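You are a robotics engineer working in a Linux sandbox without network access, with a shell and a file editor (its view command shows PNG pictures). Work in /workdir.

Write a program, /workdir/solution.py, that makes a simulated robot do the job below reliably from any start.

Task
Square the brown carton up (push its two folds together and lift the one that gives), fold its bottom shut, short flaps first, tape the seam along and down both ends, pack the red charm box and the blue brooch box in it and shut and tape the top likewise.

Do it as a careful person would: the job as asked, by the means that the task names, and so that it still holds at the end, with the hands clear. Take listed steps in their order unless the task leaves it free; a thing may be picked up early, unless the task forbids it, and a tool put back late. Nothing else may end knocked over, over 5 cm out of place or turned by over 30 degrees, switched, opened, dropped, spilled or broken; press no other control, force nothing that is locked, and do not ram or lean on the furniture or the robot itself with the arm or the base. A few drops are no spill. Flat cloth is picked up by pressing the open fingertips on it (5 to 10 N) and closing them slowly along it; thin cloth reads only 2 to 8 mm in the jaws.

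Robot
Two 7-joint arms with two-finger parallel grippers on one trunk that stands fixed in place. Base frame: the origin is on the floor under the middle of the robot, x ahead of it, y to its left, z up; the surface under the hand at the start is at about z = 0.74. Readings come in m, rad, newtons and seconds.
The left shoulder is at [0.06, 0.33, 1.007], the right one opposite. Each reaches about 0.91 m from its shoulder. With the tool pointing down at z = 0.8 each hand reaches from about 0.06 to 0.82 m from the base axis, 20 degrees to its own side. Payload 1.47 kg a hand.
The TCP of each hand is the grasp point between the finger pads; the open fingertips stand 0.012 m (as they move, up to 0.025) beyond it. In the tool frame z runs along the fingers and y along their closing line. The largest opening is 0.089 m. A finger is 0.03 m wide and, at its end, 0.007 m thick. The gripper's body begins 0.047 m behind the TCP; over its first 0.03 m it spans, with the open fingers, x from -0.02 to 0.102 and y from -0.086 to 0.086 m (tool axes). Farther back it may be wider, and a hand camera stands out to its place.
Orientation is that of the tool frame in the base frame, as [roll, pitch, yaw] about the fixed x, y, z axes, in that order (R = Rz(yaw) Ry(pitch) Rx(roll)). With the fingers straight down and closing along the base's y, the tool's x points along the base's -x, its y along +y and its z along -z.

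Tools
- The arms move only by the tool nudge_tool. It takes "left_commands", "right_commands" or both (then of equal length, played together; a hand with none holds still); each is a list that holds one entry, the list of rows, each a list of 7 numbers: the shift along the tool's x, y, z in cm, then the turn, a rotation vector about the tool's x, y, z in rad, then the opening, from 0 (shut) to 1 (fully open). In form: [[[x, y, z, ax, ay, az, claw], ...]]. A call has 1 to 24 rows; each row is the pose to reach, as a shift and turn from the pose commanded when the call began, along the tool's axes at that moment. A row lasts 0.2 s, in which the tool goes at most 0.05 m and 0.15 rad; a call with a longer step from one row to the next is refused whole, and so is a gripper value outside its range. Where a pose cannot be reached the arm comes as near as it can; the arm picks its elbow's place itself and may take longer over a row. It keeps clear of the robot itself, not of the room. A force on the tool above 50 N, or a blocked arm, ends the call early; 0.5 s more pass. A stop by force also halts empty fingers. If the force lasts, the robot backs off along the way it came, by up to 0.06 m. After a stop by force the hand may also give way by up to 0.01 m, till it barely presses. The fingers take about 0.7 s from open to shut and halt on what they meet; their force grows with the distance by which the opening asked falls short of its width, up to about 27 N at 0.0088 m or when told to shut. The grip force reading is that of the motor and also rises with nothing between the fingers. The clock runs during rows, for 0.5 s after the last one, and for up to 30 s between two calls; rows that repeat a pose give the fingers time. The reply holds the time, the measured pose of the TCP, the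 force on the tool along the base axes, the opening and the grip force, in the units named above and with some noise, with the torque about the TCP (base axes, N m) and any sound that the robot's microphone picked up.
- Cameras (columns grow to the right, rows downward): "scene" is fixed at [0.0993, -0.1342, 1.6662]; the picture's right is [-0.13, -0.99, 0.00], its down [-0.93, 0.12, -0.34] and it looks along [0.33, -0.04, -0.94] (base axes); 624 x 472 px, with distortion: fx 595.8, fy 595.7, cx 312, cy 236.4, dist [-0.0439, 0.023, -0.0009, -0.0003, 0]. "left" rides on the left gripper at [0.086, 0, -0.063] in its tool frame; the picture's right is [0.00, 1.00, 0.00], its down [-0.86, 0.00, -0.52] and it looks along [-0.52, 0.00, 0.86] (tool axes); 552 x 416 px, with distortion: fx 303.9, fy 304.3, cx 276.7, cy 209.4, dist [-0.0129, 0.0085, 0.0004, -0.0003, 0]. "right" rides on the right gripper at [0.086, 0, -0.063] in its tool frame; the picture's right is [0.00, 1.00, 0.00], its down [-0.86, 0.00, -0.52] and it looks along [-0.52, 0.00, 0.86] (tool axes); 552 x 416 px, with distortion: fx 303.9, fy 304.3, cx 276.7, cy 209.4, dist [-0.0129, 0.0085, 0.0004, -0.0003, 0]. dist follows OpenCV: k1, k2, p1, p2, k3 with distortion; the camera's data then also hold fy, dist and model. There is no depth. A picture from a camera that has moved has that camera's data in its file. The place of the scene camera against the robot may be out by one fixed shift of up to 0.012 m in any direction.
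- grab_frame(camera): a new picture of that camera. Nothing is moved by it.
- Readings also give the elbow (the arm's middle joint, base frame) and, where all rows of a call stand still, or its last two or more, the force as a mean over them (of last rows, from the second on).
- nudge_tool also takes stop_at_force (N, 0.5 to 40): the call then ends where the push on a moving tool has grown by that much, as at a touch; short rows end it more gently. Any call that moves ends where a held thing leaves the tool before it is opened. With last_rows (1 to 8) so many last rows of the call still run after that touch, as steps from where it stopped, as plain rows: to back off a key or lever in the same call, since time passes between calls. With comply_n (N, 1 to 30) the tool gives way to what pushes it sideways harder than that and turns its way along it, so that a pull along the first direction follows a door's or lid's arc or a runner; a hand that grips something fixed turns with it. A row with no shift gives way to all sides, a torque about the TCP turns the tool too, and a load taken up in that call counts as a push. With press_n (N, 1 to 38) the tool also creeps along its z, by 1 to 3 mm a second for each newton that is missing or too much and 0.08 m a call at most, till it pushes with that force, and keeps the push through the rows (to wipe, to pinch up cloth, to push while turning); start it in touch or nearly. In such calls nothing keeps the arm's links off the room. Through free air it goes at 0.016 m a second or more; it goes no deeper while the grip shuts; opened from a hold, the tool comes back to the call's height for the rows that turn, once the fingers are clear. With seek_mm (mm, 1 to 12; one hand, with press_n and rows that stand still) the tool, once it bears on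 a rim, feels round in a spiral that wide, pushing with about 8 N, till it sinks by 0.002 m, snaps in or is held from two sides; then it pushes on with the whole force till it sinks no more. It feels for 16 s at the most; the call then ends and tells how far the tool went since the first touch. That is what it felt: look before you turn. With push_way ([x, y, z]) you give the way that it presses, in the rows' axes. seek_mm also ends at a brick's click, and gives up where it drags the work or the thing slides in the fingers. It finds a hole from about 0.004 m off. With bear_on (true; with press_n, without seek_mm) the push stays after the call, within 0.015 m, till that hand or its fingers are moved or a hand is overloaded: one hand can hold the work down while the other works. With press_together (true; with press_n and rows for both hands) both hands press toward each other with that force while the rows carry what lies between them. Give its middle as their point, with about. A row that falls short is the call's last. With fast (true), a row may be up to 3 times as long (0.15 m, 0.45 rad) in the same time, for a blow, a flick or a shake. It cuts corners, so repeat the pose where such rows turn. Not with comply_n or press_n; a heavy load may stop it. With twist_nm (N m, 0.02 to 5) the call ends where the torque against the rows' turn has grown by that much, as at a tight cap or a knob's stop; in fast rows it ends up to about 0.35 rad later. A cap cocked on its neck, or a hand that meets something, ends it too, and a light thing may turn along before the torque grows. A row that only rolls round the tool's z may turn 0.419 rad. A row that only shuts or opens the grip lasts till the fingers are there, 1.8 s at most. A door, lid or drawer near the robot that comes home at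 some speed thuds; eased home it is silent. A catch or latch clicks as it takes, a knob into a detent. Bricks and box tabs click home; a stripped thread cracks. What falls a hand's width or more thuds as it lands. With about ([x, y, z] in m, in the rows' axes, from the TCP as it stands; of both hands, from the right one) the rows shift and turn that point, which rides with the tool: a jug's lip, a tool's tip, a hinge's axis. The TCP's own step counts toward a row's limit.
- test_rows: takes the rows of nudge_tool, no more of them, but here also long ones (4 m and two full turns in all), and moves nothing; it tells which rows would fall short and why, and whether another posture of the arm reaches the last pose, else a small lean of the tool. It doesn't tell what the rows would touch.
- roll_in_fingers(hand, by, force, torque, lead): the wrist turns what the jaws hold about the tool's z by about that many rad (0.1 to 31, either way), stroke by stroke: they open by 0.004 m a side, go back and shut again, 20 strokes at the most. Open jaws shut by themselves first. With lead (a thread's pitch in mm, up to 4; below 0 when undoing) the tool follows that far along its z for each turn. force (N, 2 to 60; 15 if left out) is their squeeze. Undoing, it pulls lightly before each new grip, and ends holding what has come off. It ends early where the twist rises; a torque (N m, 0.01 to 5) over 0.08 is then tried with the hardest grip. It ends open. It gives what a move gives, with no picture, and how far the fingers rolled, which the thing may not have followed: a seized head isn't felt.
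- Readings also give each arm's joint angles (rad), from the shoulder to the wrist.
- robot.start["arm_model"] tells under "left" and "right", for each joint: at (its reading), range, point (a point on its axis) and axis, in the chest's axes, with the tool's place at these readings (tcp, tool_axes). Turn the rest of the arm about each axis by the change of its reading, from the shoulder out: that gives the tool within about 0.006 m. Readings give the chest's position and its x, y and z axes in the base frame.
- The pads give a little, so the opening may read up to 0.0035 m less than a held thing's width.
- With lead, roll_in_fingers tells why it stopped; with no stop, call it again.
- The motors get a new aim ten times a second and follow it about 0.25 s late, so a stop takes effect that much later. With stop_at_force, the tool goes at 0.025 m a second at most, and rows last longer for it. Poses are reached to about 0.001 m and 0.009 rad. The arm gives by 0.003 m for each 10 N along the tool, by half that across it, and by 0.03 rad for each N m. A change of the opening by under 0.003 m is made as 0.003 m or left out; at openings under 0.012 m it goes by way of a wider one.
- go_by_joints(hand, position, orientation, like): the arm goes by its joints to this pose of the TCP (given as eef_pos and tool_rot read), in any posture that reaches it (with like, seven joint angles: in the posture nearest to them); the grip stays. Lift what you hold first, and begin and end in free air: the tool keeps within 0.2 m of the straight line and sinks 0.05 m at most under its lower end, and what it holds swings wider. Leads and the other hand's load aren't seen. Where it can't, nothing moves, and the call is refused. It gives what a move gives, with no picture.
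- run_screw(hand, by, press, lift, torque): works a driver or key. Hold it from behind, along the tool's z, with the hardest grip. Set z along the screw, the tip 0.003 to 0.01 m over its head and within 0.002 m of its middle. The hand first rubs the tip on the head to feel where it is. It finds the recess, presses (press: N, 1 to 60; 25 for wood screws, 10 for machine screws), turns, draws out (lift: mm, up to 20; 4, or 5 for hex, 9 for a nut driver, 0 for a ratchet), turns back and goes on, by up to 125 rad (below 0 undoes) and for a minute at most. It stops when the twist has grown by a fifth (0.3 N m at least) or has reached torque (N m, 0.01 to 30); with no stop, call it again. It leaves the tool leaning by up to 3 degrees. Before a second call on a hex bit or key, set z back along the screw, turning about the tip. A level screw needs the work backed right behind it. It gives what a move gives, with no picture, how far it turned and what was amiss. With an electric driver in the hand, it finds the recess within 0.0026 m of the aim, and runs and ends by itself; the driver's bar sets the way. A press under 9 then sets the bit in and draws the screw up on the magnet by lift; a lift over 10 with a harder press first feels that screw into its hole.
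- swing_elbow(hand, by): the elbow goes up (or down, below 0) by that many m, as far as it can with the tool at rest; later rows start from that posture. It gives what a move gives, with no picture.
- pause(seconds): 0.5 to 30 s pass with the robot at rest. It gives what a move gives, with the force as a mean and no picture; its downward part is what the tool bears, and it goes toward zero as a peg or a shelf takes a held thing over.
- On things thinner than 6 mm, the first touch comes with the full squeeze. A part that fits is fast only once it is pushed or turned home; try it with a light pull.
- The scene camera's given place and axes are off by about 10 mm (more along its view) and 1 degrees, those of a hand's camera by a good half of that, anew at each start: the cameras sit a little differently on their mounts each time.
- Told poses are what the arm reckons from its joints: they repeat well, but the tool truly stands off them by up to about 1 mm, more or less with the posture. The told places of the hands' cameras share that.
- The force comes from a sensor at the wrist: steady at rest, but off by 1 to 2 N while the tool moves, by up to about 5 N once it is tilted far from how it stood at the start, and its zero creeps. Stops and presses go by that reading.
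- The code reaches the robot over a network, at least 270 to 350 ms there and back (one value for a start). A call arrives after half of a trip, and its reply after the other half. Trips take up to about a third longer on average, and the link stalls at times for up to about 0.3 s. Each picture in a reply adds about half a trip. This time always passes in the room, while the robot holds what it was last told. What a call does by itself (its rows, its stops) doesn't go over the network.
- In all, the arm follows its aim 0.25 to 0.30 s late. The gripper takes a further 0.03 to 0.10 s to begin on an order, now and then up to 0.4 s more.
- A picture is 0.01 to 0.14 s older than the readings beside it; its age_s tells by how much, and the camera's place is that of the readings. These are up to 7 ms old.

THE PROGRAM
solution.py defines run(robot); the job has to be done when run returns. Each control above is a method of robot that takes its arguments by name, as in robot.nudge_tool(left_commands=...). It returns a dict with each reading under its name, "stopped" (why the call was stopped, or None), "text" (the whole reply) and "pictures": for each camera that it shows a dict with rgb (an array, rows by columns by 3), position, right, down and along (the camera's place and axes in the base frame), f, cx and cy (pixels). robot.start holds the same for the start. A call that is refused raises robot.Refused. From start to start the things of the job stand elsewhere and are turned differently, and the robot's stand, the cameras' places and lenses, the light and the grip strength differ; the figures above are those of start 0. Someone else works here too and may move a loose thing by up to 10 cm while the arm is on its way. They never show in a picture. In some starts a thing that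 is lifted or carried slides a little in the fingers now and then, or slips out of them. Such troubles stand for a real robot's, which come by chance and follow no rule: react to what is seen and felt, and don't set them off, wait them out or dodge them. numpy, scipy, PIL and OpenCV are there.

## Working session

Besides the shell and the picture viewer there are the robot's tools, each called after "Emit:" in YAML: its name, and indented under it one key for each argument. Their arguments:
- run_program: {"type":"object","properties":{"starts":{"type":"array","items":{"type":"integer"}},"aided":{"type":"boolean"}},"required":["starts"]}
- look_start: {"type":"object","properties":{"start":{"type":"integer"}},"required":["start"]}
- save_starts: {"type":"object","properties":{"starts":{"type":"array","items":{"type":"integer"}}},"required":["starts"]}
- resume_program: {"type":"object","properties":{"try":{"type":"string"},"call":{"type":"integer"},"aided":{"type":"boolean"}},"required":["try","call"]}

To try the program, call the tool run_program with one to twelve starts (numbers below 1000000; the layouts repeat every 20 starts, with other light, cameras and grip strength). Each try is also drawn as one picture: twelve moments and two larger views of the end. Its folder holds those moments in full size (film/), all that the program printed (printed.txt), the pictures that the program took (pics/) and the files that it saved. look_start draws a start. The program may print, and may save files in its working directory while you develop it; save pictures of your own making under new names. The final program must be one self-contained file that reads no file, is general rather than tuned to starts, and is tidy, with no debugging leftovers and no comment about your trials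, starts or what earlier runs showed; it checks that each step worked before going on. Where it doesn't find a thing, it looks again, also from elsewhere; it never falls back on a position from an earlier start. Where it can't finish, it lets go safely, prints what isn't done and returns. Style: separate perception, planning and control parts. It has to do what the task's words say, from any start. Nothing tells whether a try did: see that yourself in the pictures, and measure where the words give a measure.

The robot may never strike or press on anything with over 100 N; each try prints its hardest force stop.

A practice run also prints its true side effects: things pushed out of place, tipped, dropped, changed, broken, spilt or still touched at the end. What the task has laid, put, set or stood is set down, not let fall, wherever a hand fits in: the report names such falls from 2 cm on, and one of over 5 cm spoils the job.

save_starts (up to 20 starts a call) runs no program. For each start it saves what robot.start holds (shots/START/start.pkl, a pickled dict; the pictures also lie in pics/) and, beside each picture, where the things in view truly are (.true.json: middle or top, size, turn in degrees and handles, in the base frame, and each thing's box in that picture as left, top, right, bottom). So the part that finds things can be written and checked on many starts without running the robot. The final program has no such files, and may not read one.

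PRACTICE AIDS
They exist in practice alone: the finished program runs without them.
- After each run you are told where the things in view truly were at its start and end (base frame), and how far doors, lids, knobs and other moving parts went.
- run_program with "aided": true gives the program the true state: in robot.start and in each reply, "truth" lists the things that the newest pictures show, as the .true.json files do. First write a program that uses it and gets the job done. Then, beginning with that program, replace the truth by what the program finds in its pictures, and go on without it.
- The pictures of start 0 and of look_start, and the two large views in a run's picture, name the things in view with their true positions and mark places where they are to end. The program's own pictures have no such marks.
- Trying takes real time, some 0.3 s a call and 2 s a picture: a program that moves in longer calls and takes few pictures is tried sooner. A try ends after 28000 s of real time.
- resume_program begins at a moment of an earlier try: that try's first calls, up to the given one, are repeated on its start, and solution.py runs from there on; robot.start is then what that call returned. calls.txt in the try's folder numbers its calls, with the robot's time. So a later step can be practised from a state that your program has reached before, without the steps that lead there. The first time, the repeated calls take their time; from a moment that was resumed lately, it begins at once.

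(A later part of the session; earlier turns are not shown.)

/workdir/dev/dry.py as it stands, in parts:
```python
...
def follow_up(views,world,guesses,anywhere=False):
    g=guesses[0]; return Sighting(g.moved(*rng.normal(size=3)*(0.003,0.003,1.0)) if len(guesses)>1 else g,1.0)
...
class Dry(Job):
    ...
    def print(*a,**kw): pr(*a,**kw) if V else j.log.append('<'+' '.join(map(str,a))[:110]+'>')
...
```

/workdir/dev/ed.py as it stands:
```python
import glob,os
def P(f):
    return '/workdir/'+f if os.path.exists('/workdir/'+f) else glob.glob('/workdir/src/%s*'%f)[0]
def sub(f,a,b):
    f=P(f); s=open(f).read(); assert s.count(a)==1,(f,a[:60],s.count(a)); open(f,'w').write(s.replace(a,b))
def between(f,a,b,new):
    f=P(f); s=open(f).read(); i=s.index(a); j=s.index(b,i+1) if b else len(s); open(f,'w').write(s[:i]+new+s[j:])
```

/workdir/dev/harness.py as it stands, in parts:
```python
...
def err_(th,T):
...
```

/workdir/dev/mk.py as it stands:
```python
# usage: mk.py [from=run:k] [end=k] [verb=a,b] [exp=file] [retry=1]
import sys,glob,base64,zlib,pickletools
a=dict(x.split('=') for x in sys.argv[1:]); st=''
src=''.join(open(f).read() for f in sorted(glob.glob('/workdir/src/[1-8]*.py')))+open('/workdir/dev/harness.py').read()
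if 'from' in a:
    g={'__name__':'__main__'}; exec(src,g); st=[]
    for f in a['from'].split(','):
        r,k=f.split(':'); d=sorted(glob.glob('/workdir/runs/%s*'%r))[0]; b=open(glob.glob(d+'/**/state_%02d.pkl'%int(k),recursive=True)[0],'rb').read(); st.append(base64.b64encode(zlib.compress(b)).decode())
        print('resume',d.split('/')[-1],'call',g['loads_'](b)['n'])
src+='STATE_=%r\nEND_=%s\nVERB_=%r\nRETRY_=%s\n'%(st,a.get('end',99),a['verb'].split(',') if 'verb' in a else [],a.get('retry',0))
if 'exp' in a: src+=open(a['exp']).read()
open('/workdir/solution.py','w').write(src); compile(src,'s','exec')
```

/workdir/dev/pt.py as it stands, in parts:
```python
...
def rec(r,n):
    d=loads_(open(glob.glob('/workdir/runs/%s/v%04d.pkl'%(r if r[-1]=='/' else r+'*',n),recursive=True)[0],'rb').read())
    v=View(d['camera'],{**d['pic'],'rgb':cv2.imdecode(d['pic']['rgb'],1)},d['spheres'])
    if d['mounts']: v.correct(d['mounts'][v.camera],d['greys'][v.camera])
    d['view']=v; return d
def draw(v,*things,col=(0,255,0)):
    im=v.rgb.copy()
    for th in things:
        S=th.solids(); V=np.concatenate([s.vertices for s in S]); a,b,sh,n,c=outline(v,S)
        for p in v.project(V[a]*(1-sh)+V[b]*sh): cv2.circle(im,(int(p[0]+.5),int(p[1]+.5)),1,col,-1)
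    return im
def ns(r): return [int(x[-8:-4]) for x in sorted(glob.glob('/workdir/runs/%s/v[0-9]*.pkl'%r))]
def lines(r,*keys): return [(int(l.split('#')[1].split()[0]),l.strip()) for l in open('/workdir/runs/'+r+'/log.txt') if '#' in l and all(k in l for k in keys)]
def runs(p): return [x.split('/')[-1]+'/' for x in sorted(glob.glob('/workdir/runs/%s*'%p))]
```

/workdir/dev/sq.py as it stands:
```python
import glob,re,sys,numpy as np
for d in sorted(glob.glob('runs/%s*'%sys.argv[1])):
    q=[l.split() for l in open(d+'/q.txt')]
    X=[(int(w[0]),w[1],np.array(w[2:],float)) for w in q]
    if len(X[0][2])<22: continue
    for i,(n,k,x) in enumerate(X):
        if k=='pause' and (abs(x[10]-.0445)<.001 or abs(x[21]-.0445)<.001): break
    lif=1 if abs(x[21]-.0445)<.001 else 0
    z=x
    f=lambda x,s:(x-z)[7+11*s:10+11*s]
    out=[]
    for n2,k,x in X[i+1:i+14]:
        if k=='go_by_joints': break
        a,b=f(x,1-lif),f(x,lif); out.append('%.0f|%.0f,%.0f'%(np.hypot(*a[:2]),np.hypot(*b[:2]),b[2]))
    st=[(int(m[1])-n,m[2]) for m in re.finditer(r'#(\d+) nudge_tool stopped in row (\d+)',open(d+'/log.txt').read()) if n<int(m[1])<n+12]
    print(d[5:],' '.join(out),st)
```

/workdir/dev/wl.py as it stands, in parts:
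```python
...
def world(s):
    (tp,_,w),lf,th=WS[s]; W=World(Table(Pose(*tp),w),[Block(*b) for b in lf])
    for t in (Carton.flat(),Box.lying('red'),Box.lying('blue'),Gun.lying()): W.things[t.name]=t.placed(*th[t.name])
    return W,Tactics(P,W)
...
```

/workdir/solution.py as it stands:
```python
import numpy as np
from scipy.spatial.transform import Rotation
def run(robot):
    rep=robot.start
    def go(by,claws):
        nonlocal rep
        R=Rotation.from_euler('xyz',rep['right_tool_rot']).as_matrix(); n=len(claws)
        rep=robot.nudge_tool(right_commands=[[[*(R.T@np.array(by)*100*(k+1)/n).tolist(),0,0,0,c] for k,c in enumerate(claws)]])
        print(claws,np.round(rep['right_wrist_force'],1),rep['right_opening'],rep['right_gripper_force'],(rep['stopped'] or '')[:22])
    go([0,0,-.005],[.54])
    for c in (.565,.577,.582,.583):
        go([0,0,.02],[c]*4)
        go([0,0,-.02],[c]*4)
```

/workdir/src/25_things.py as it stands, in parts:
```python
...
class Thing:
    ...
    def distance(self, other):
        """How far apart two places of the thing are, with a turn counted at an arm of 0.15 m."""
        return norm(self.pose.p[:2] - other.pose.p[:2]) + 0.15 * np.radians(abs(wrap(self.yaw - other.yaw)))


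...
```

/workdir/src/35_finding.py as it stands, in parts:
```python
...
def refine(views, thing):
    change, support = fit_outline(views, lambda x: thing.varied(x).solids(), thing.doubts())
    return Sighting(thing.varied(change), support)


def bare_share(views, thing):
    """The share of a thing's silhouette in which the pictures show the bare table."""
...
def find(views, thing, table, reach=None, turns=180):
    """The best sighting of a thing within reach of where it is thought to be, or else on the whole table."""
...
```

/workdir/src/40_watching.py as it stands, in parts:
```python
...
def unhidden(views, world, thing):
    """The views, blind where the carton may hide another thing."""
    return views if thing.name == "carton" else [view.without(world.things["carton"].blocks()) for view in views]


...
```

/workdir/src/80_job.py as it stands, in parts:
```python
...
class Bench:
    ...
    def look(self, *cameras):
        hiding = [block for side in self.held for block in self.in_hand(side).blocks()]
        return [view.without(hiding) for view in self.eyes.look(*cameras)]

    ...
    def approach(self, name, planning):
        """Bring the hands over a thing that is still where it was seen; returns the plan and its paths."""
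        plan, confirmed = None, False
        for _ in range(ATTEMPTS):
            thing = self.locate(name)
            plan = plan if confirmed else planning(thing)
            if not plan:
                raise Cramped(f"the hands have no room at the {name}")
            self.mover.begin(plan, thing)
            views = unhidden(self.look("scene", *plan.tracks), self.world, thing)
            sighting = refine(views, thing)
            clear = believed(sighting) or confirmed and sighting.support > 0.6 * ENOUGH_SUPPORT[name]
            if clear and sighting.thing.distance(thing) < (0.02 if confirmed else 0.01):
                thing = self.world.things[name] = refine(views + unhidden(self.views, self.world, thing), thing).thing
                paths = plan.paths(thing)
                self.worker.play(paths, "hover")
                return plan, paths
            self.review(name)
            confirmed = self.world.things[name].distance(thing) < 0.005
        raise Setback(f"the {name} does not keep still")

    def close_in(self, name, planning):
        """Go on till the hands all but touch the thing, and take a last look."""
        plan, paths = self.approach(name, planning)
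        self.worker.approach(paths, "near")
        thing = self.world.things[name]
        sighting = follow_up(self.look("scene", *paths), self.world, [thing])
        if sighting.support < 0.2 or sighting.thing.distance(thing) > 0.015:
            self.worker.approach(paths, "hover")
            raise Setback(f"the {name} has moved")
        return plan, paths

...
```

```bash
cd /workdir; export OMP_NUM_THREADS=1 OPENBLAS_NUM_THREADS=1; sed -n 135,256p src/35_finding.py; cat > /tmp/t1.py <<'E'
exec(open('/workdir/dev/pt.py').read())
ims=[]
for r in runs('058'):
    N=ns(r)
    for n,l in lines(r,' last '):
        if 'carton' in l: continue
        ks=[k for k in (n-2,n-1,n) if k in N]
        ds=[rec(r,k) for k in ks]; W=ds[-1]['world']; name=' '.join(l.split()[2:4]); th=W.things[name]
        vs=unhidden([d['view'] for d in ds],W,th)
        a=refine(vs,th); b=find(vs,th,W.table,0.13,60)
        print(r,n,name,'ref %.2f d%.0f bare%.2f'%(a.support,a.thing.distance(th)*1000,bare_share(vs,a.thing)),'find %.2f d%.0f bare%.2f'%(b.support,b.thing.distance(th)*1000,bare_share(vs,b.thing)),err_(th,ds[0]['T']|ds[1]['T']))
        if name=='tape gun' and r[-3:-1] in('22','29') and n==lines(r,'last tape')[0][0]:
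            ims+= [draw(vs[1],th)]
cv2.imwrite('/workdir/view/a.png',np.hstack(ims)[...,::-1])
E
python3 /tmp/t1.py
```

```text
    near = strength * (np.abs(np.arange(strength.shape[1]) - peak[:, None]) <= 3)
    near = np.maximum(near - 0.6 * near.max(1, keepdims=True), 0) + 1e-12
    return near @ offsets[8:-8] / near.sum(1), np.clip(clarity[np.arange(len(peak)), peak] / 0.03, 0, 1)


def fit_outline(views, solids_for, doubts, windows=(12, 8, 5, 3, 3)):
    """The changes, of about the size of doubts, with which a model's outline lies on the pictures' edges."""
    x, support = np.zeros(len(doubts)), 0.0
    for window in windows:
        solids = solids_for(x * doubts)
        shapes = np.array([np.concatenate([solid.vertices for solid in solids_for((x + nudge) * doubts)])
                           for nudge in np.r_[np.zeros((1, len(x))), 0.01 * np.eye(len(x))]])
        found = []
        for view in views:
            a, b, share, normals, colours = outline(view, solids)
            if len(a) > 3:
                at = view.project(shapes[:, a] * (1 - share) + shapes[:, b] * share)
                slopes = ((at[1:] - at[0]) * normals).sum(-1).T / 0.01
                found.append((slopes, *nearest_edges(view, at[0], normals, colours, window)))
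        if sum(len(f[0]) for f in found) < 20:
            return x * doubts, 0.0
        slopes, gaps, clarity = map(np.concatenate, zip(*found))
        step = np.zeros(len(x))
        for scale in (window, window / 2, window / 3, window / 3):
            weight = 0.2 * clarity / (1 + ((gaps - slopes @ step) / scale) ** 2) ** 2
            step = np.linalg.solve(slopes.T * weight @ slopes + np.eye(len(x)), slopes.T @ (weight * gaps) - x)
        x = x + step
        support = float(np.mean((clarity > 0.4) & (np.abs(gaps - slopes @ step) < 2)))
    return x * doubts, support


def refine(views, thing):
    change, support = fit_outline(views, lambda x: thing.varied(x).solids(), thing.doubts())
    return Sighting(thing.varied(change), support)


def bare_share(views, thing):
    """The share of a thing's silhouette in which the pictures show the bare table."""
    bare = []
    for view in views:
        covered = np.zeros(view.clear.shape, np.uint8)
        for solid in thing.solids():
            cv2.fillConvexPoly(covered, cv2.convexHull(np.int32(view.project(solid.vertices))), 1)
        bare.append(view.likeness("grey")[cv2.erode(covered, np.ones((5, 5))) * view.clear > 0])
    return np.concatenate(bare).sum() / (1 + sum(map(len, bare)))


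def refine_held(views, thing, pinch):
    """A thing in the jaws may have slid along the pads, which lie across its y, and turned about the pinch.

    The fit's other changes only take up the camera's errors.
    """
    def slid(x):
        R = from_rotvec(x[3:])
        return replace(thing, pose=thing.pose.carry(Pose(pinch - R @ pinch + x[:3], R)))

    doubts = vec(0.01, 0.0007, 0.004, 0.008, 0.1, 0.008)
    fits = [fit_outline(views, lambda x: slid(x).solids(), doubts, (40, 24, 12, 8, 5, 5)[first:]) for first in (3, 1, 0)]
    change, support = next(fit for fit in fits if fit[1] > max(support for _, support in fits) - 0.05)
    return Sighting(slid(change * (1, 0, 1, 0, 1, 0)), support)


def find(views, thing, table, reach=None, turns=180):
    """The best sighting of a thing within reach of where it is thought to be, or else on the whole table."""
    centre = thing.pose.p if reach else table.pose.points(vec(TABLE_DEPTH / 2, table.width / 2, 0))
    yaws = thing.yaw + np.arange(-turns, turns + 1, 5.0)
    guesses = likely_places(views, thing, centre, reach or table.width / 2 + 0.05, yaws, table, 3)
    return max((refine(views, guess) for guess in guesses + [thing] * bool(reach)),
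               key=lambda sighting: sighting.support, default=Sighting(thing, 0.0))


def right_way_round(views, flat):
    """A flat carton's outline fits two ways; the slots of its upper layer tell which is true."""
    def slot_darkness(carton):
        level = Pose(at_height(carton.pose.p, TABLE + 0.01), turn(UP, carton.yaw))
        spots = level.points(level_grid(np.arange(-0.044, -0.017, 0.001), np.r_[-115:-55:5, 60:120:5] / 1000, 0.0))
        depth = 0.0
        for view in views:
            pixels = view.project(spots)
            seen = view.sample(view.clear, pixels).min(0) > 0.99
            if seen.sum() > 5:
                profile = view.sample(view.shade[..., 1], pixels)[:, seen].mean(1)
                depth += np.median(profile) - profile.min()
        return depth

    return refine(views, max((flat, flat.moved(0, 0, 180)), key=slot_darkness))


def tape_shown(views, carton, end=0):
    """For stretches of the seam, or of the end at 1 or -1, whether tape shows there; None where no view tells.

    Tape differs in tint from the card beside it.
    """
    up = carton.upper_end * UP
    if end:
        normal, middles = end * X, [end * X * (HALF_LENGTH + BOARD) + up * height for height in (0.038, 0.024, 0.009)]
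    else:
        normal, middles = up, [X * along + up * (LONG_HINGE + BOARD) for along in np.linspace(-0.094, 0.094, 10)]
    across = vec(-0.055, -0.047, -0.014, -0.008, 0.008, 0.014, 0.047, 0.055)[:, None, None] * Y
    verdicts = []
    for middle in middles:
        patch = carton.pose.points(middle + across + np.linspace(-0.004, 0.004, 5)[:, None] * np.cross(Y, normal))
        contrasts = []
        for view in views:
            pixels = view.project(patch)
            facing = unit(view.pose.p - carton.pose.points(middle)) @ carton.pose.R @ normal
            if facing > 0.35 and view.sample(view.clear, pixels).min() > 0.99:
                tints = view.sample(view.tint, pixels).mean(1)
                contrasts.append(norm(tints[2:6] - tints[[0, 1, 6, 7]].mean(0)).min())
        verdicts.append(bool(max(contrasts) > 0.055) if contrasts else None)
    return verdicts


def shows_inside(views, carton, box):
    """Whether a good part of a box's colour shows on the carton's floor."""
    z = carton.floor_height + 2 * box.half[2]
    spots = level_grid(np.arange(-HALF_LENGTH, HALF_LENGTH, CELL), np.arange(-HALF_WIDTH, HALF_WIDTH, CELL), z)
    spots = at_height(carton.pose.p, 0) + spots @ turn(UP, carton.yaw).T
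    areas = [colour_at([view], box.colour, spots)[0].sum() * CELL ** 2 for view in views]
    return max(areas) > 0.6 * box.half[0] * box.half[1]


058_start22/ 221 tape gun ref 0.41 d2 bare0.02 find 0.45 d51 bare0.02 -1,4,0/0.7
058_start22/ 241 tape gun ref 0.42 d2 bare0.02 find 0.47 d48 bare0.02 -1,4,0/0.5
058_start22/ 261 tape gun ref 0.45 d2 bare0.02 find 0.50 d55 bare0.02 -1,4,0/0.4
058_start22/ 281 tape gun ref 0.46 d1 bare0.02 find 0.49 d55 bare0.02 -1,3,0/0.6
058_start22/ 301 tape gun ref 0.46 d2 bare0.02 find 0.51 d2 bare0.01 -1,4,0/0.6
058_start22/ 486 red box ref 0.97 d2 bare0.00 find 0.97 d2 bare0.00 0,-1,0/0.2
058_start22/ 516 blue box ref 0.79 d0 bare0.04 find 0.79 d0 bare0.04 -0,-1,0/-0.4
058_start22/ 634 tape gun ref 0.53 d7 bare0.02 find 0.53 d7 bare0.02 -0,4,0/0.8
058_start29/ 218 tape gun ref 0.63 d4 bare0.00 find 0.66 d63 bare0.00 -1,1,0/1.1
058_start29/ 237 tape gun ref 0.64 d3 bare0.00 find 0.65 d61 bare0.00 -1,1,0/1.0
058_start29/ 256 tape gun ref 0.58 d2 bare0.00 find 0.62 d2 bare0.00 -1,1,0/1.0
058_start29/ 450 red box ref 0.01 d4 bare0.43 find 1.00 d51 bare0.00 -38,34,0/-0.6
058_start29/ 470 red box ref 1.00 d1 bare0.00 find 1.00 d1 bare0.00 -1,0,0/0.4
058_start29/ 501 blue box ref 0.87 d0 bare0.05 find 0.87 d0 bare0.05 -1,1,0/0.4
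058_start29/ 616 tape gun ref 0.58 d2 bare0.00 find 0.60 d8 bare0.00 0,1,0/0.9
058_start36/ 223 tape gun ref 0.50 d0 bare0.01 find 0.50 d0 bare0.01 0,3,0/0.9
058_start36/ 404 red box ref 0.80 d2 bare0.00 find 0.81 d2 bare0.00 1,-1,0/-0.2
058_start36/ 435 blue box ref 0.73 d2 bare0.06 find 0.82 d2 bare0.06 -0,-1,0/0.8
058_start36/ 537 tape gun ref 0.50 d1 bare0.01 find 0.50 d1 bare0.01 1,3,0/0.6
058_start43/ 245 tape gun ref 0.48 d1 bare0.00 find 0.52 d1 bare0.00 -2,2,0/1.0
058_start43/ 430 red box ref 0.62 d2 bare0.03 find 0.72 d13 bare0.06 1,-2,0/0.1
058_start43/ 459 blue box ref 0.54 d4 bare0.12 find 0.54 d4 bare0.12 -3,-0,0/-0.3
058_start43/ 479 blue box ref 0.39 d14 bare0.18 find 0.40 d16 bare0.20 3,-2,0/1.7
058_start43/ 497 blue box ref 0.51 d2 bare0.12 find 0.51 d2 bare0.12 -2,2,0/-0.2
058_start43/ 601 tape gun ref 0.46 d2 bare0.00 find 0.51 d1 bare0.00 -2,2,0/0.4
```

View /workdir/view/a.png

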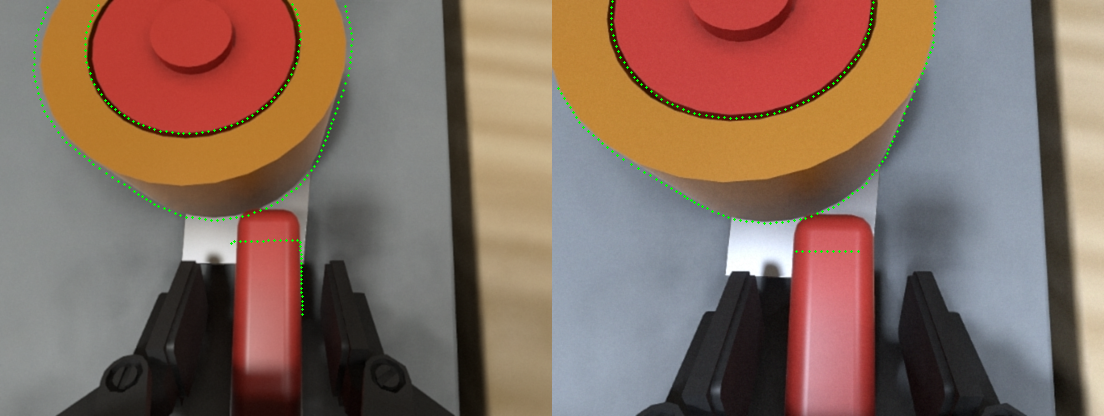

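```bash
cd /workdir; python3 - <<'E'
exec(open('dev/ed.py').read())
sub('80','''        sighting = follow_up(self.look("scene", *paths), self.world, [thing])
        if sighting.support < 0.2 or sighting.thing.distance(thing) > 0.015:
''','''        if has_moved(self.look("scene", *paths), self.world, thing):
''')
sub('80','''        thing = self.world.things[name]
        if has_moved(self.look("scene", *paths), self.world, thing):
''','''        if has_moved(self.look("scene", *paths), self.world, self.world.things[name]):
''')
open(P('40'),'a').write('''def has_moved(views, world, thing):
    """Whether a thing is not where it is expected, or else fits clearly better elsewhere."""
    here, best = refine(unhidden(views, world, thing), thing), follow_up(views, world, [thing])
    likelier = best if best.support > here.support + 0.15 else here
    return here.support < 0.2 or likelier.thing.distance(thing) > 0.018


''')
E
python3 dev/mk.py retry=1 end=2
```

```text
(no output)
```

Emit:
run_program:
  starts: [15,6,24,32,35,25,28,40]
  aided: true

```text
start 15: the program ran to its end; ended at 210 s after 114 calls; force stops 0; side effects: none; picture: runs/061_start15/film.png
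truly, at the start (base frame, m): brown carton middle [0.447, -0.182, 0.742], turned -95.0 degrees; red charm box middle [0.649, 0.037, 0.755], turned -127.0 degrees; brown carton inside top [0.403, -0.179, 0.818], turned -95.0 degrees; blue brooch box middle [0.405, 0.05, 0.757], turned 0.0 degrees; brown carton back wall middle [0.435, -0.332, 0.751], turned to 178.0 degrees (shut 90.0, open 0.0); brown carton back bottom flap middle [0.346, -0.324, 0.751], turned to 0.0 degrees (shut 90.0, open 0.0); brown carton left wall middle [0.45, -0.152, 0.748], turned to 2.0 degrees (shut 90.0, open 0.0); brown carton front bottom flap middle [0.359, -0.175, 0.742], turned to 0.0 degrees (shut 90.0, open 0.0); brown carton left bottom flap middle [0.365, -0.145, 0.748], turned to 0.0 degrees (shut 90.0, open 0.0); brown carton back top flap middle [0.523, -0.339, 0.751], turned to 0.0 degrees (shut 90.0, open 0.0); brown carton front top flap middle [0.536, -0.19, 0.742], turned to 0.0 degrees (shut 90.0, open 0.0); brown carton left top flap middle [0.535, -0.16, 0.748], turned to 0.0 degrees (shut 90.0, open 0.0); carton leaflet middle [0.757, -0.269, 0.873], turned -91.0 degrees; red tape gun middle [0.463, -0.548, 0.769], turned 4.0 degrees
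truly, at the end (base frame, m): brown carton middle [0.459, -0.173, 0.742], turned -104.0 degrees; red charm box middle [0.649, 0.037, 0.755], turned -127.0 degrees; blue brooch box middle [0.405, 0.05, 0.757], turned 0.0 degrees; brown carton back bottom flap middle [0.365, -0.182, 0.892], turned to 0.0 degrees (shut 90.0, open 0.0); brown carton left bottom flap middle [0.399, -0.064, 0.817], turned to 0.4 degrees (shut 90.0, open 0.0); brown carton back wall middle [0.451, -0.204, 0.892], turned to 102.4 degrees (shut 90.0, open 0.0); brown carton left wall middle [0.482, -0.085, 0.817], turned to 77.6 degrees (shut 90.0, open 0.0); red tape gun middle [0.463, -0.548, 0.769], turned 4.0 degrees; brown carton back top flap middle [0.537, -0.226, 0.892], turned to 0.5 degrees (shut 90.0, open 0.0); brown carton left top flap middle [0.564, -0.106, 0.817], turned to 0.0 degrees (shut 90.0, open 0.0)
truly, parts that move: brown carton back wall turns from 90 (shut) to 0 (open) degrees: 178 at the start, 45 to 178 on the way, 102.4 at the end; brown carton back bottom flap turns from 90 (shut) to 0 (open) degrees: 0 at the start, 0 to 0 on the way, 0 at the end; brown carton left wall turns from 90 (shut) to 0 (open) degrees: 2 at the start, 2 to 135 on the way, 77.6 at the end; brown carton front bottom flap turns from 90 (shut) to 0 (open) degrees: 0 at the start, 0 to 0 on the way, 0 at the end; brown carton left bottom flap turns from 90 (shut) to 0 (open) degrees: 0 at the start, 0 to 0.4 on the way, 0.4 at the end; brown carton back top flap turns from 90 (shut) to 0 (open) degrees: 0 at the start, 0 to 0.5 on the way, 0.5 at the end; brown carton front top flap turns from 90 (shut) to 0 (open) degrees: 0 at the start, 0 to 0 on the way, 0 at the end; brown carton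 left top flap turns from 90 (shut) to 0 (open) degrees: 0 at the start, 0 to 0 on the way, 0 at the end
end #114 t=208 real 279

start 6: the program ran to its end; ended at 152 s after 87 calls; force stops 0; side effects: none; picture: runs/061_start6/film.png
truly, at the start (base frame, m): brown carton middle [0.494, -0.018, 0.742], turned -98.0 degrees; red charm box middle [0.604, 0.224, 0.755], turned 6.0 degrees; brown carton inside top [0.45, -0.012, 0.818], turned -98.0 degrees; blue brooch box middle [0.35, 0.183, 0.757], turned -128.0 degrees; brown carton back wall middle [0.474, -0.167, 0.751], turned to 178.0 degrees (shut 90.0, open 0.0); brown carton back bottom flap middle [0.386, -0.155, 0.751], turned to 0.0 degrees (shut 90.0, open 0.0); brown carton back top flap middle [0.562, -0.178, 0.751], turned to 0.0 degrees (shut 90.0, open 0.0); brown carton front bottom flap middle [0.406, -0.006, 0.742], turned to 0.0 degrees (shut 90.0, open 0.0); brown carton left wall middle [0.498, 0.012, 0.748], turned to 2.0 degrees (shut 90.0, open 0.0); brown carton left bottom flap middle [0.414, 0.023, 0.748], turned to 0.0 degrees (shut 90.0, open 0.0); brown carton front top flap middle [0.582, -0.03, 0.742], turned to 0.0 degrees (shut 90.0, open 0.0); red tape gun middle [0.499, -0.37, 0.769], turned 9.0 degrees; brown carton left top flap middle [0.582, 0.0, 0.748], turned to 0.0 degrees (shut 90.0, open 0.0); carton leaflet middle [0.784, -0.069, 0.873], turned -86.0 degrees
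truly, at the end (base frame, m): brown carton middle [0.495, -0.021, 0.742], turned -97.0 degrees; red charm box middle [0.604, 0.224, 0.755], turned 6.0 degrees; blue brooch box middle [0.35, 0.183, 0.757], turned -128.0 degrees; brown carton left bottom flap middle [0.422, 0.079, 0.817], turned to 0.0 degrees (shut 90.0, open 0.0); brown carton back bottom flap middle [0.403, -0.042, 0.892], turned to 0.0 degrees (shut 90.0, open 0.0); brown carton left wall middle [0.507, 0.068, 0.817], turned to 77.2 degrees (shut 90.0, open 0.0); brown carton back wall middle [0.491, -0.054, 0.892], turned to 102.8 degrees (shut 90.0, open 0.0); red tape gun middle [0.499, -0.37, 0.769], turned 9.0 degrees
truly, parts that move: brown carton back wall turns from 90 (shut) to 0 (open) degrees: 178 at the start, 45 to 178 on the way, 102.8 at the end; brown carton back bottom flap turns from 90 (shut) to 0 (open) degrees: 0 at the start, 0 to 0 on the way, 0 at the end; brown carton back top flap turns from 90 (shut) to 0 (open) degrees: 0 at the start, 0 to 0 on the way, 0 at the end; brown carton front bottom flap turns from 90 (shut) to 0 (open) degrees: 0 at the start, 0 to 0 on the way, 0 at the end; brown carton left wall turns from 90 (shut) to 0 (open) degrees: 2 at the start, 2 to 135 on the way, 77.2 at the end; brown carton left bottom flap turns from 90 (shut) to 0 (open) degrees: 0 at the start, 0 to 0 on the way, 0 at the end; brown carton front top flap turns from 90 (shut) to 0 (open) degrees: 0 at the start, 0 to 0.1 on the way, 0.1 at the end; brown carton left top flap turns from 90 (shut) to 0 (open) degrees: 0 at the start, 0 to 0 on the way, 0 at the end
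end #87 t=150 real 177

start 24: the program ran to its end; ended at 221 s after 123 calls; force stops 0; side effects: none; picture: runs/061_start24/film.png
truly, at the start (base frame, m): brown carton middle [0.495, -0.067, 0.742], turned 13.0 degrees; red charm box middle [0.659, 0.211, 0.755], turned -99.0 degrees; brown carton inside top [0.505, -0.111, 0.818], turned 13.0 degrees; blue brooch box middle [0.507, 0.159, 0.757], turned -141.0 degrees; brown carton left bottom flap middle [0.485, -0.157, 0.748], turned to 0.0 degrees (shut 90.0, open 0.0); brown carton left wall middle [0.466, -0.074, 0.748], turned to 2.0 degrees (shut 90.0, open 0.0); brown carton front bottom flap middle [0.515, -0.154, 0.742], turned to 0.0 degrees (shut 90.0, open 0.0); brown carton left top flap middle [0.447, 0.009, 0.748], turned to 0.0 degrees (shut 90.0, open 0.0); brown carton front top flap middle [0.475, 0.019, 0.742], turned to 0.0 degrees (shut 90.0, open 0.0); brown carton back top flap middle [0.621, 0.053, 0.751], turned to 0.0 degrees (shut 90.0, open 0.0); brown carton right top flap middle [0.651, 0.056, 0.744], turned to -0.0 degrees (shut 90.0, open 0.0); brown carton back bottom flap middle [0.661, -0.12, 0.751], turned to 0.0 degrees (shut 90.0, open 0.0); brown carton back wall middle [0.641, -0.033, 0.751], turned to 178.0 degrees (shut 90.0, open 0.0); red tape gun middle [0.591, -0.352, 0.769], turned 9.0 degrees
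truly, at the end (base frame, m): brown carton middle [0.437, -0.049, 0.742], turned -84.0 degrees; red charm box middle [0.659, 0.211, 0.755], turned -99.0 degrees; blue brooch box middle [0.507, 0.159, 0.757], turned -141.0 degrees; brown carton back bottom flap middle [0.352, -0.09, 0.891], turned to 0.6 degrees (shut 90.0, open 0.0); brown carton right bottom flap middle [0.365, -0.18, 0.816], turned to -0.2 degrees (shut 90.0, open 0.0); brown carton left wall middle [0.427, 0.041, 0.817], turned to 77.3 degrees (shut 90.0, open 0.0); brown carton back wall middle [0.44, -0.081, 0.892], turned to 102.7 degrees (shut 90.0, open 0.0); brown carton right wall middle [0.45, -0.171, 0.817], turned to 77.3 degrees (shut 90.0, open 0.0); brown carton left bottom flap middle [0.343, 0.032, 0.817], turned to -0.0 degrees (shut 90.0, open 0.0); brown carton left top flap middle [0.512, 0.05, 0.817], turned to 0.2 degrees (shut 90.0, open 0.0)
truly, parts that move: brown carton left bottom flap turns from 90 (shut) to 0 (open) degrees: 0 at the start, 0 to 0 on the way, -0 at the end; brown carton left wall turns from 90 (shut) to 0 (open) degrees: 2 at the start, 2 to 135 on the way, 77.3 at the end; brown carton front bottom flap turns from 90 (shut) to 0 (open) degrees: 0 at the start, 0 to 0 on the way, 0 at the end; brown carton left top flap turns from 90 (shut) to 0 (open) degrees: 0 at the start, 0 to 0.4 on the way, 0.2 at the end; brown carton front top flap turns from 90 (shut) to 0 (open) degrees: 0 at the start, 0 to 0 on the way, 0 at the end; brown carton back top flap turns from 90 (shut) to 0 (open) degrees: 0 at the start, 0 to 0 on the way, 0 at the end; brown carton right top flap turns from 90 (shut) to 0 (open) degrees: -0 at the start, -0 to -0 on the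 way, -0 at the end; brown carton back bottom flap turns from 90 (shut) to 0 (open) degrees: 0 at the start, 0 to 0.7 on the way, 0.6 at the end
end #123 t=220 real 294

start 32: the program ran to its end; ended at 203 s after 117 calls; force stops 0; side effects: none; picture: runs/061_start32/film.png
truly, at the start (base frame, m): brown carton middle [0.522, -0.129, 0.742], turned -114.0 degrees; red charm box middle [0.547, 0.11, 0.755], turned 18.0 degrees; brown carton inside top [0.481, -0.111, 0.818], turned -114.0 degrees; blue brooch box middle [0.37, 0.041, 0.757], turned 8.0 degrees; brown carton back wall middle [0.462, -0.266, 0.751], turned to 178.0 degrees (shut 90.0, open 0.0); brown carton back top flap middle [0.544, -0.302, 0.751], turned to 0.0 degrees (shut 90.0, open 0.0); red tape gun middle [0.454, -0.466, 0.769], turned -1.0 degrees; brown carton back bottom flap middle [0.381, -0.231, 0.751], turned to 0.0 degrees (shut 90.0, open 0.0); brown carton front top flap middle [0.604, -0.165, 0.742], turned to 0.0 degrees (shut 90.0, open 0.0); brown carton left wall middle [0.534, -0.102, 0.748], turned to 2.0 degrees (shut 90.0, open 0.0); carton leaflet middle [0.76, -0.229, 0.873], turned -97.0 degrees; brown carton left top flap middle [0.612, -0.136, 0.748], turned to 0.0 degrees (shut 90.0, open 0.0); brown carton left bottom flap middle [0.456, -0.068, 0.748], turned to 0.0 degrees (shut 90.0, open 0.0); brown carton front bottom flap middle [0.441, -0.094, 0.742], turned to 0.0 degrees (shut 90.0, open 0.0)
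truly, at the end (base frame, m): brown carton middle [0.516, -0.121, 0.742], turned -110.0 degrees; red charm box middle [0.548, 0.114, 0.755], turned 18.0 degrees; blue brooch box middle [0.37, 0.041, 0.757], turned 8.0 degrees; brown carton back bottom flap middle [0.424, -0.115, 0.893], turned to 0.0 degrees (shut 90.0, open 0.0); brown carton left bottom flap middle [0.469, -0.004, 0.818], turned to 0.4 degrees (shut 90.0, open 0.0); red tape gun middle [0.454, -0.466, 0.769], turned -1.0 degrees; brown carton back wall middle [0.507, -0.145, 0.893], turned to 100.1 degrees (shut 90.0, open 0.0); brown carton left wall middle [0.548, -0.033, 0.818], turned to 79.9 degrees (shut 90.0, open 0.0)
truly, parts that move: brown carton back wall turns from 90 (shut) to 0 (open) degrees: 178 at the start, 45 to 178 on the way, 100.1 at the end; brown carton back top flap turns from 90 (shut) to 0 (open) degrees: 0 at the start, 0 to 0.5 on the way, 0.5 at the end; brown carton back bottom flap turns from 90 (shut) to 0 (open) degrees: 0 at the start, 0 to 0 on the way, 0 at the end; brown carton front top flap turns from 90 (shut) to 0 (open) degrees: 0 at the start, 0 to 0.1 on the way, 0.1 at the end; brown carton left wall turns from 90 (shut) to 0 (open) degrees: 2 at the start, 2 to 135 on the way, 79.9 at the end; brown carton left top flap turns from 90 (shut) to 0 (open) degrees: 0 at the start, 0 to 0 on the way, 0 at the end; brown carton left bottom flap turns from 90 (shut) to 0 (open) degrees: 0 at the start, 0 to 0.4 on the way, 0.4 at the end; brown carton front bottom flap turns from 90 (shut) to 0 (open) degrees: 0 at the start, 0 to 0 on the way, 0 at the end
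end #117 t=201 real 258

start 35: the program ran to its end; ended at 209 s after 114 calls; force stops 0; side effects: none; picture: runs/061_start35/film.png
truly, at the start (base frame, m): brown carton middle [0.447, -0.182, 0.742], turned -95.0 degrees; red charm box middle [0.649, 0.037, 0.755], turned -127.0 degrees; brown carton inside top [0.403, -0.179, 0.818], turned -95.0 degrees; blue brooch box middle [0.405, 0.05, 0.757], turned 0.0 degrees; brown carton back bottom flap middle [0.346, -0.324, 0.751], turned to 0.0 degrees (shut 90.0, open 0.0); brown carton back wall middle [0.435, -0.332, 0.751], turned to 178.0 degrees (shut 90.0, open 0.0); brown carton front bottom flap middle [0.359, -0.175, 0.742], turned to 0.0 degrees (shut 90.0, open 0.0); brown carton left bottom flap middle [0.365, -0.145, 0.748], turned to 0.0 degrees (shut 90.0, open 0.0); brown carton left wall middle [0.45, -0.152, 0.748], turned to 2.0 degrees (shut 90.0, open 0.0); brown carton back top flap middle [0.523, -0.339, 0.751], turned to 0.0 degrees (shut 90.0, open 0.0); brown carton left top flap middle [0.535, -0.16, 0.748], turned to 0.0 degrees (shut 90.0, open 0.0); brown carton front top flap middle [0.536, -0.19, 0.742], turned to 0.0 degrees (shut 90.0, open 0.0); carton leaflet middle [0.757, -0.269, 0.873], turned -91.0 degrees; red tape gun middle [0.463, -0.548, 0.769], turned 4.0 degrees
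truly, at the end (base frame, m): brown carton middle [0.458, -0.177, 0.742], turned -105.0 degrees; red charm box middle [0.649, 0.037, 0.755], turned -127.0 degrees; blue brooch box middle [0.405, 0.05, 0.757], turned 0.0 degrees; brown carton back bottom flap middle [0.364, -0.186, 0.892], turned to 0.0 degrees (shut 90.0, open 0.0); brown carton left bottom flap middle [0.399, -0.068, 0.817], turned to 0.4 degrees (shut 90.0, open 0.0); brown carton back wall middle [0.45, -0.208, 0.892], turned to 102.4 degrees (shut 90.0, open 0.0); brown carton left wall middle [0.481, -0.09, 0.817], turned to 77.6 degrees (shut 90.0, open 0.0); red tape gun middle [0.463, -0.548, 0.769], turned 4.0 degrees; brown carton back top flap middle [0.536, -0.231, 0.892], turned to 0.5 degrees (shut 90.0, open 0.0); brown carton left top flap middle [0.563, -0.111, 0.817], turned to -0.0 degrees (shut 90.0, open 0.0)
truly, parts that move: brown carton back bottom flap turns from 90 (shut) to 0 (open) degrees: 0 at the start, 0 to 0 on the way, 0 at the end; brown carton back wall turns from 90 (shut) to 0 (open) degrees: 178 at the start, 45 to 178 on the way, 102.4 at the end; brown carton front bottom flap turns from 90 (shut) to 0 (open) degrees: 0 at the start, 0 to 0 on the way, 0 at the end; brown carton left bottom flap turns from 90 (shut) to 0 (open) degrees: 0 at the start, 0 to 0.4 on the way, 0.4 at the end; brown carton left wall turns from 90 (shut) to 0 (open) degrees: 2 at the start, 2 to 135 on the way, 77.6 at the end; brown carton back top flap turns from 90 (shut) to 0 (open) degrees: 0 at the start, 0 to 0.5 on the way, 0.5 at the end; brown carton left top flap turns from 90 (shut) to 0 (open) degrees: 0 at the start, 0 to 0 on the way, -0 at the end; brown carton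 front top flap turns from 90 (shut) to 0 (open) degrees: 0 at the start, 0 to 0 on the way, 0 at the end
end #114 t=207 real 281

start 25: the program ran to its end; ended at 219 s after 120 calls; force stops 0; side effects: none; picture: runs/061_start25/film.png
truly, at the start (base frame, m): brown carton middle [0.524, 0.029, 0.742], turned -59.0 degrees; red charm box middle [0.627, 0.24, 0.755], turned 77.0 degrees; brown carton inside top [0.486, 0.006, 0.818], turned -59.0 degrees; blue brooch box middle [0.431, 0.202, 0.757], turned -111.0 degrees; brown carton back bottom flap middle [0.524, -0.145, 0.751], turned to 0.0 degrees (shut 90.0, open 0.0); brown carton front bottom flap middle [0.448, -0.016, 0.742], turned to 0.0 degrees (shut 90.0, open 0.0); brown carton left bottom flap middle [0.436, 0.012, 0.748], turned to 0.0 degrees (shut 90.0, open 0.0); brown carton back wall middle [0.601, -0.1, 0.751], turned to 178.0 degrees (shut 90.0, open 0.0); brown carton left wall middle [0.509, 0.055, 0.748], turned to 2.0 degrees (shut 90.0, open 0.0); brown carton left top flap middle [0.582, 0.098, 0.748], turned to 0.0 degrees (shut 90.0, open 0.0); red tape gun middle [0.563, -0.372, 0.769], turned 6.0 degrees; brown carton front top flap middle [0.601, 0.074, 0.742], turned to 0.0 degrees (shut 90.0, open 0.0); brown carton back top flap middle [0.677, -0.055, 0.751], turned to 0.0 degrees (shut 90.0, open 0.0)
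truly, at the end (base frame, m): brown carton middle [0.507, -0.012, 0.742], turned -97.0 degrees; red charm box middle [0.627, 0.24, 0.755], turned 77.0 degrees; blue brooch box middle [0.431, 0.202, 0.757], turned -111.0 degrees; brown carton left bottom flap middle [0.433, 0.088, 0.817], turned to 0.0 degrees (shut 90.0, open 0.0); brown carton back bottom flap middle [0.415, -0.033, 0.892], turned to 0.0 degrees (shut 90.0, open 0.0); brown carton left wall middle [0.517, 0.079, 0.817], turned to 77.6 degrees (shut 90.0, open 0.0); brown carton back wall middle [0.503, -0.043, 0.892], turned to 102.4 degrees (shut 90.0, open 0.0)
truly, parts that move: brown carton back bottom flap turns from 90 (shut) to 0 (open) degrees: 0 at the start, 0 to 0 on the way, 0 at the end; brown carton front bottom flap turns from 90 (shut) to 0 (open) degrees: 0 at the start, 0 to 0 on the way, 0 at the end; brown carton left bottom flap turns from 90 (shut) to 0 (open) degrees: 0 at the start, 0 to 0 on the way, 0 at the end; brown carton back wall turns from 90 (shut) to 0 (open) degrees: 178 at the start, 45 to 178 on the way, 102.4 at the end; brown carton left wall turns from 90 (shut) to 0 (open) degrees: 2 at the start, 2 to 135 on the way, 77.6 at the end; brown carton left top flap turns from 90 (shut) to 0 (open) degrees: 0 at the start, 0 to 0 on the way, 0 at the end; brown carton front top flap turns from 90 (shut) to 0 (open) degrees: 0 at the start, 0 to 0 on the way, 0 at the end; brown carton back top flap turns from 90 (shut) to 0 (open) degrees: 0 at the start, 0 to 0 on the way, 0 at the end
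end #120 t=217 real 297

start 28: the program ran to its end; ended at 219 s after 120 calls; force stops 0; side effects: none; picture: runs/061_start28/film.png
truly, at the start (base frame, m): brown carton middle [0.466, -0.007, 0.742], turned -120.0 degrees; red charm box middle [0.63, 0.189, 0.755], turned -105.0 degrees; brown carton inside top [0.428, 0.016, 0.818], turned -120.0 degrees; blue brooch box middle [0.429, 0.218, 0.757], turned -57.0 degrees; brown carton back wall middle [0.39, -0.136, 0.751], turned to 178.0 degrees (shut 90.0, open 0.0); brown carton back top flap middle [0.467, -0.181, 0.751], turned to 0.0 degrees (shut 90.0, open 0.0); brown carton back bottom flap middle [0.314, -0.091, 0.751], turned to 0.0 degrees (shut 90.0, open 0.0); brown carton front top flap middle [0.543, -0.052, 0.742], turned to 0.0 degrees (shut 90.0, open 0.0); brown carton left top flap middle [0.555, -0.024, 0.748], turned to 0.0 degrees (shut 90.0, open 0.0); brown carton left wall middle [0.482, 0.019, 0.748], turned to 2.0 degrees (shut 90.0, open 0.0); brown carton front bottom flap middle [0.39, 0.038, 0.742], turned to 0.0 degrees (shut 90.0, open 0.0); brown carton left bottom flap middle [0.408, 0.062, 0.748], turned to 0.0 degrees (shut 90.0, open 0.0); red tape gun middle [0.451, -0.38, 0.769], turned 4.0 degrees; carton leaflet middle [0.754, -0.138, 0.873], turned -90.0 degrees
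truly, at the end (base frame, m): brown carton middle [0.469, -0.005, 0.742], turned -100.0 degrees; red charm box middle [0.63, 0.189, 0.755], turned -105.0 degrees; blue brooch box middle [0.429, 0.218, 0.757], turned -57.0 degrees; brown carton back bottom flap middle [0.375, -0.021, 0.892], turned to 0.0 degrees (shut 90.0, open 0.0); brown carton left bottom flap middle [0.401, 0.099, 0.817], turned to 0.4 degrees (shut 90.0, open 0.0); brown carton back wall middle [0.463, -0.037, 0.892], turned to 102.5 degrees (shut 90.0, open 0.0); brown carton left wall middle [0.485, 0.084, 0.817], turned to 77.5 degrees (shut 90.0, open 0.0); red tape gun middle [0.451, -0.38, 0.769], turned 4.0 degrees; brown carton back top flap middle [0.55, -0.053, 0.892], turned to 0.5 degrees (shut 90.0, open 0.0); brown carton left top flap middle [0.568, 0.069, 0.817], turned to 0.0 degrees (shut 90.0, open 0.0)
truly, parts that move: brown carton back wall turns from 90 (shut) to 0 (open) degrees: 178 at the start, 45 to 178 on the way, 102.5 at the end; brown carton back top flap turns from 90 (shut) to 0 (open) degrees: 0 at the start, 0 to 0.5 on the way, 0.5 at the end; brown carton back bottom flap turns from 90 (shut) to 0 (open) degrees: 0 at the start, 0 to 0 on the way, 0 at the end; brown carton front top flap turns from 90 (shut) to 0 (open) degrees: 0 at the start, 0 to 0 on the way, 0 at the end; brown carton left top flap turns from 90 (shut) to 0 (open) degrees: 0 at the start, 0 to 0 on the way, 0 at the end; brown carton left wall turns from 90 (shut) to 0 (open) degrees: 2 at the start, 2 to 135 on the way, 77.5 at the end; brown carton front bottom flap turns from 90 (shut) to 0 (open) degrees: 0 at the start, 0 to 0 on the way, 0 at the end; brown carton left bottom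 flap turns from 90 (shut) to 0 (open) degrees: 0 at the start, 0 to 0.4 on the way, 0.4 at the end
end #120 t=217 real 294

start 40: the program ran to its end; ended at 184 s after 112 calls; force stops 0; side effects: none; picture: runs/061_start40/film.png
truly, at the start (base frame, m): brown carton middle [0.413, -0.212, 0.742], turned -109.0 degrees; red charm box middle [0.511, 0.015, 0.755], turned 173.0 degrees; brown carton inside top [0.371, -0.198, 0.818], turned -109.0 degrees; blue brooch box middle [0.338, -0.003, 0.757], turned 3.0 degrees; red tape gun middle [0.385, -0.551, 0.769], turned 1.0 degrees; brown carton back top flap middle [0.449, -0.383, 0.751], turned to 0.0 degrees (shut 90.0, open 0.0); brown carton back wall middle [0.364, -0.354, 0.751], turned to 178.0 degrees (shut 90.0, open 0.0); brown carton back bottom flap middle [0.28, -0.326, 0.751], turned to 0.0 degrees (shut 90.0, open 0.0); brown carton front top flap middle [0.497, -0.241, 0.742], turned to 0.0 degrees (shut 90.0, open 0.0); brown carton left top flap middle [0.503, -0.211, 0.748], turned to 0.0 degrees (shut 90.0, open 0.0); carton leaflet middle [0.668, -0.22, 0.873], turned -88.0 degrees; brown carton left wall middle [0.423, -0.184, 0.748], turned to 2.0 degrees (shut 90.0, open 0.0); brown carton left bottom flap middle [0.342, -0.157, 0.748], turned to 0.0 degrees (shut 90.0, open 0.0); brown carton front bottom flap middle [0.329, -0.184, 0.742], turned to 0.0 degrees (shut 90.0, open 0.0)
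truly, at the end (base frame, m): brown carton middle [0.391, -0.201, 0.742], turned -100.0 degrees; red charm box middle [0.511, 0.015, 0.755], turned 173.0 degrees; blue brooch box middle [0.339, -0.002, 0.757], turned 3.0 degrees; brown carton left bottom flap middle [0.324, -0.095, 0.818], turned to 1.4 degrees (shut 90.0, open 0.0); brown carton back bottom flap middle [0.299, -0.212, 0.893], turned to 0.0 degrees (shut 90.0, open 0.0); brown carton left wall middle [0.408, -0.109, 0.818], turned to 79.4 degrees (shut 90.0, open 0.0); brown carton back wall middle [0.387, -0.228, 0.893], turned to 100.6 degrees (shut 90.0, open 0.0); red tape gun middle [0.385, -0.551, 0.769], turned 1.0 degrees; brown carton left top flap middle [0.491, -0.124, 0.818], turned to 0.0 degrees (shut 90.0, open 0.0); brown carton back top flap middle [0.474, -0.243, 0.893], turned to 0.5 degrees (shut 90.0, open 0.0); brown carton right wall middle [0.371, -0.32, 0.817], turned to 79.4 degrees (shut 90.0, open 0.0)
truly, parts that move: brown carton back top flap turns from 90 (shut) to 0 (open) degrees: 0 at the start, 0 to 0.5 on the way, 0.5 at the end; brown carton back wall turns from 90 (shut) to 0 (open) degrees: 178 at the start, 45 to 178 on the way, 100.6 at the end; brown carton back bottom flap turns from 90 (shut) to 0 (open) degrees: 0 at the start, 0 to 0 on the way, 0 at the end; brown carton front top flap turns from 90 (shut) to 0 (open) degrees: 0 at the start, 0 to 0 on the way, 0 at the end; brown carton left top flap turns from 90 (shut) to 0 (open) degrees: 0 at the start, 0 to 0 on the way, 0 at the end; brown carton left wall turns from 90 (shut) to 0 (open) degrees: 2 at the start, 2 to 135 on the way, 79.4 at the end; brown carton left bottom flap turns from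 90 (shut) to 0 (open) degrees: 0 at the start, 0 to 1.4 on the way, 1.4 at the end; brown carton front bottom flap turns from 90 (shut) to 0 (open) degrees: 0 at the start, 0 to 0 on the way, 0 at the end
end #112 t=183 real 250
```

```bash
cd /workdir; python3 dev/sq.py 061; for d in runs/052_* runs/058_start{22,29,36,43}; do awk '/^\[1\]/,/^\[3\]/' $d/log.txt | grep " see .* sk" | sed 's/.*| //; s/ .*//' | tr '\n' ' '; echo -n "; "; done; grep -n "OVERFOLD" runs/052_start20/solution.py
```

```text
061_start15 10|11,2 2|2,1 2|6,18 1|4,8 1|0,2 1|0,0 []
061_start24 10|12,3 2|2,0 2|3,15 2|3,5 2|0,2 2|0,-1 []
061_start25 9|11,3 2|2,1 3|5,14 1|3,7 1|1,3 0|0,-0 []
061_start28 10|12,3 2|2,1 3|5,16 0|2,6 0|1,4 0|0,0 []
061_start32 9|9,2 2|3,1 4|5,16 1|1,6 1|1,3 1|1,-0 []
061_start35 9|9,2 2|2,1 3|5,18 1|3,7 1|1,3 1|0,0 []
061_start40 9|12,3 3|2,1 3|5,19 1|2,5 1|1,2 0|0,0 []
061_start6 9|12,3 1|3,0 4|5,14 0|2,5 0|1,3 0|1,0 []
sk2 sk77 sk90 ; sk76 sk88 ; sk2 sk38 sk38 sk38 sk38 sk38 sk38 ; sk2 sk2 sk80 sk90 ; sk2 sk80 sk89 ; sk2 sk80 sk90 ; sk2 sk75 sk89 ; sk2 sk76 sk90 ; sk2 sk75 sk89 ; sk2 sk75 sk90 ; sk2 sk75 sk88 ; sk43 sk43 sk43 sk43 sk43 sk79 sk90 ; sk2 sk76 sk90 ; sk2 sk76 sk90 ; sk2 sk76 sk89 ; sk2 sk2 sk76 sk89 ; 1503:OVERFOLD, SHORT_FOLD = 142, 135
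1576:    def square(self, carton, deepest=OVERFOLD):
2339:        for deepest in OVERFOLD + vec(0, 6, 12):
```

```bash
cd /workdir; mkdir -p bak && cp -r src bak/src_061; python3 dev/mk.py retry=1
```

```text
(no output)
```

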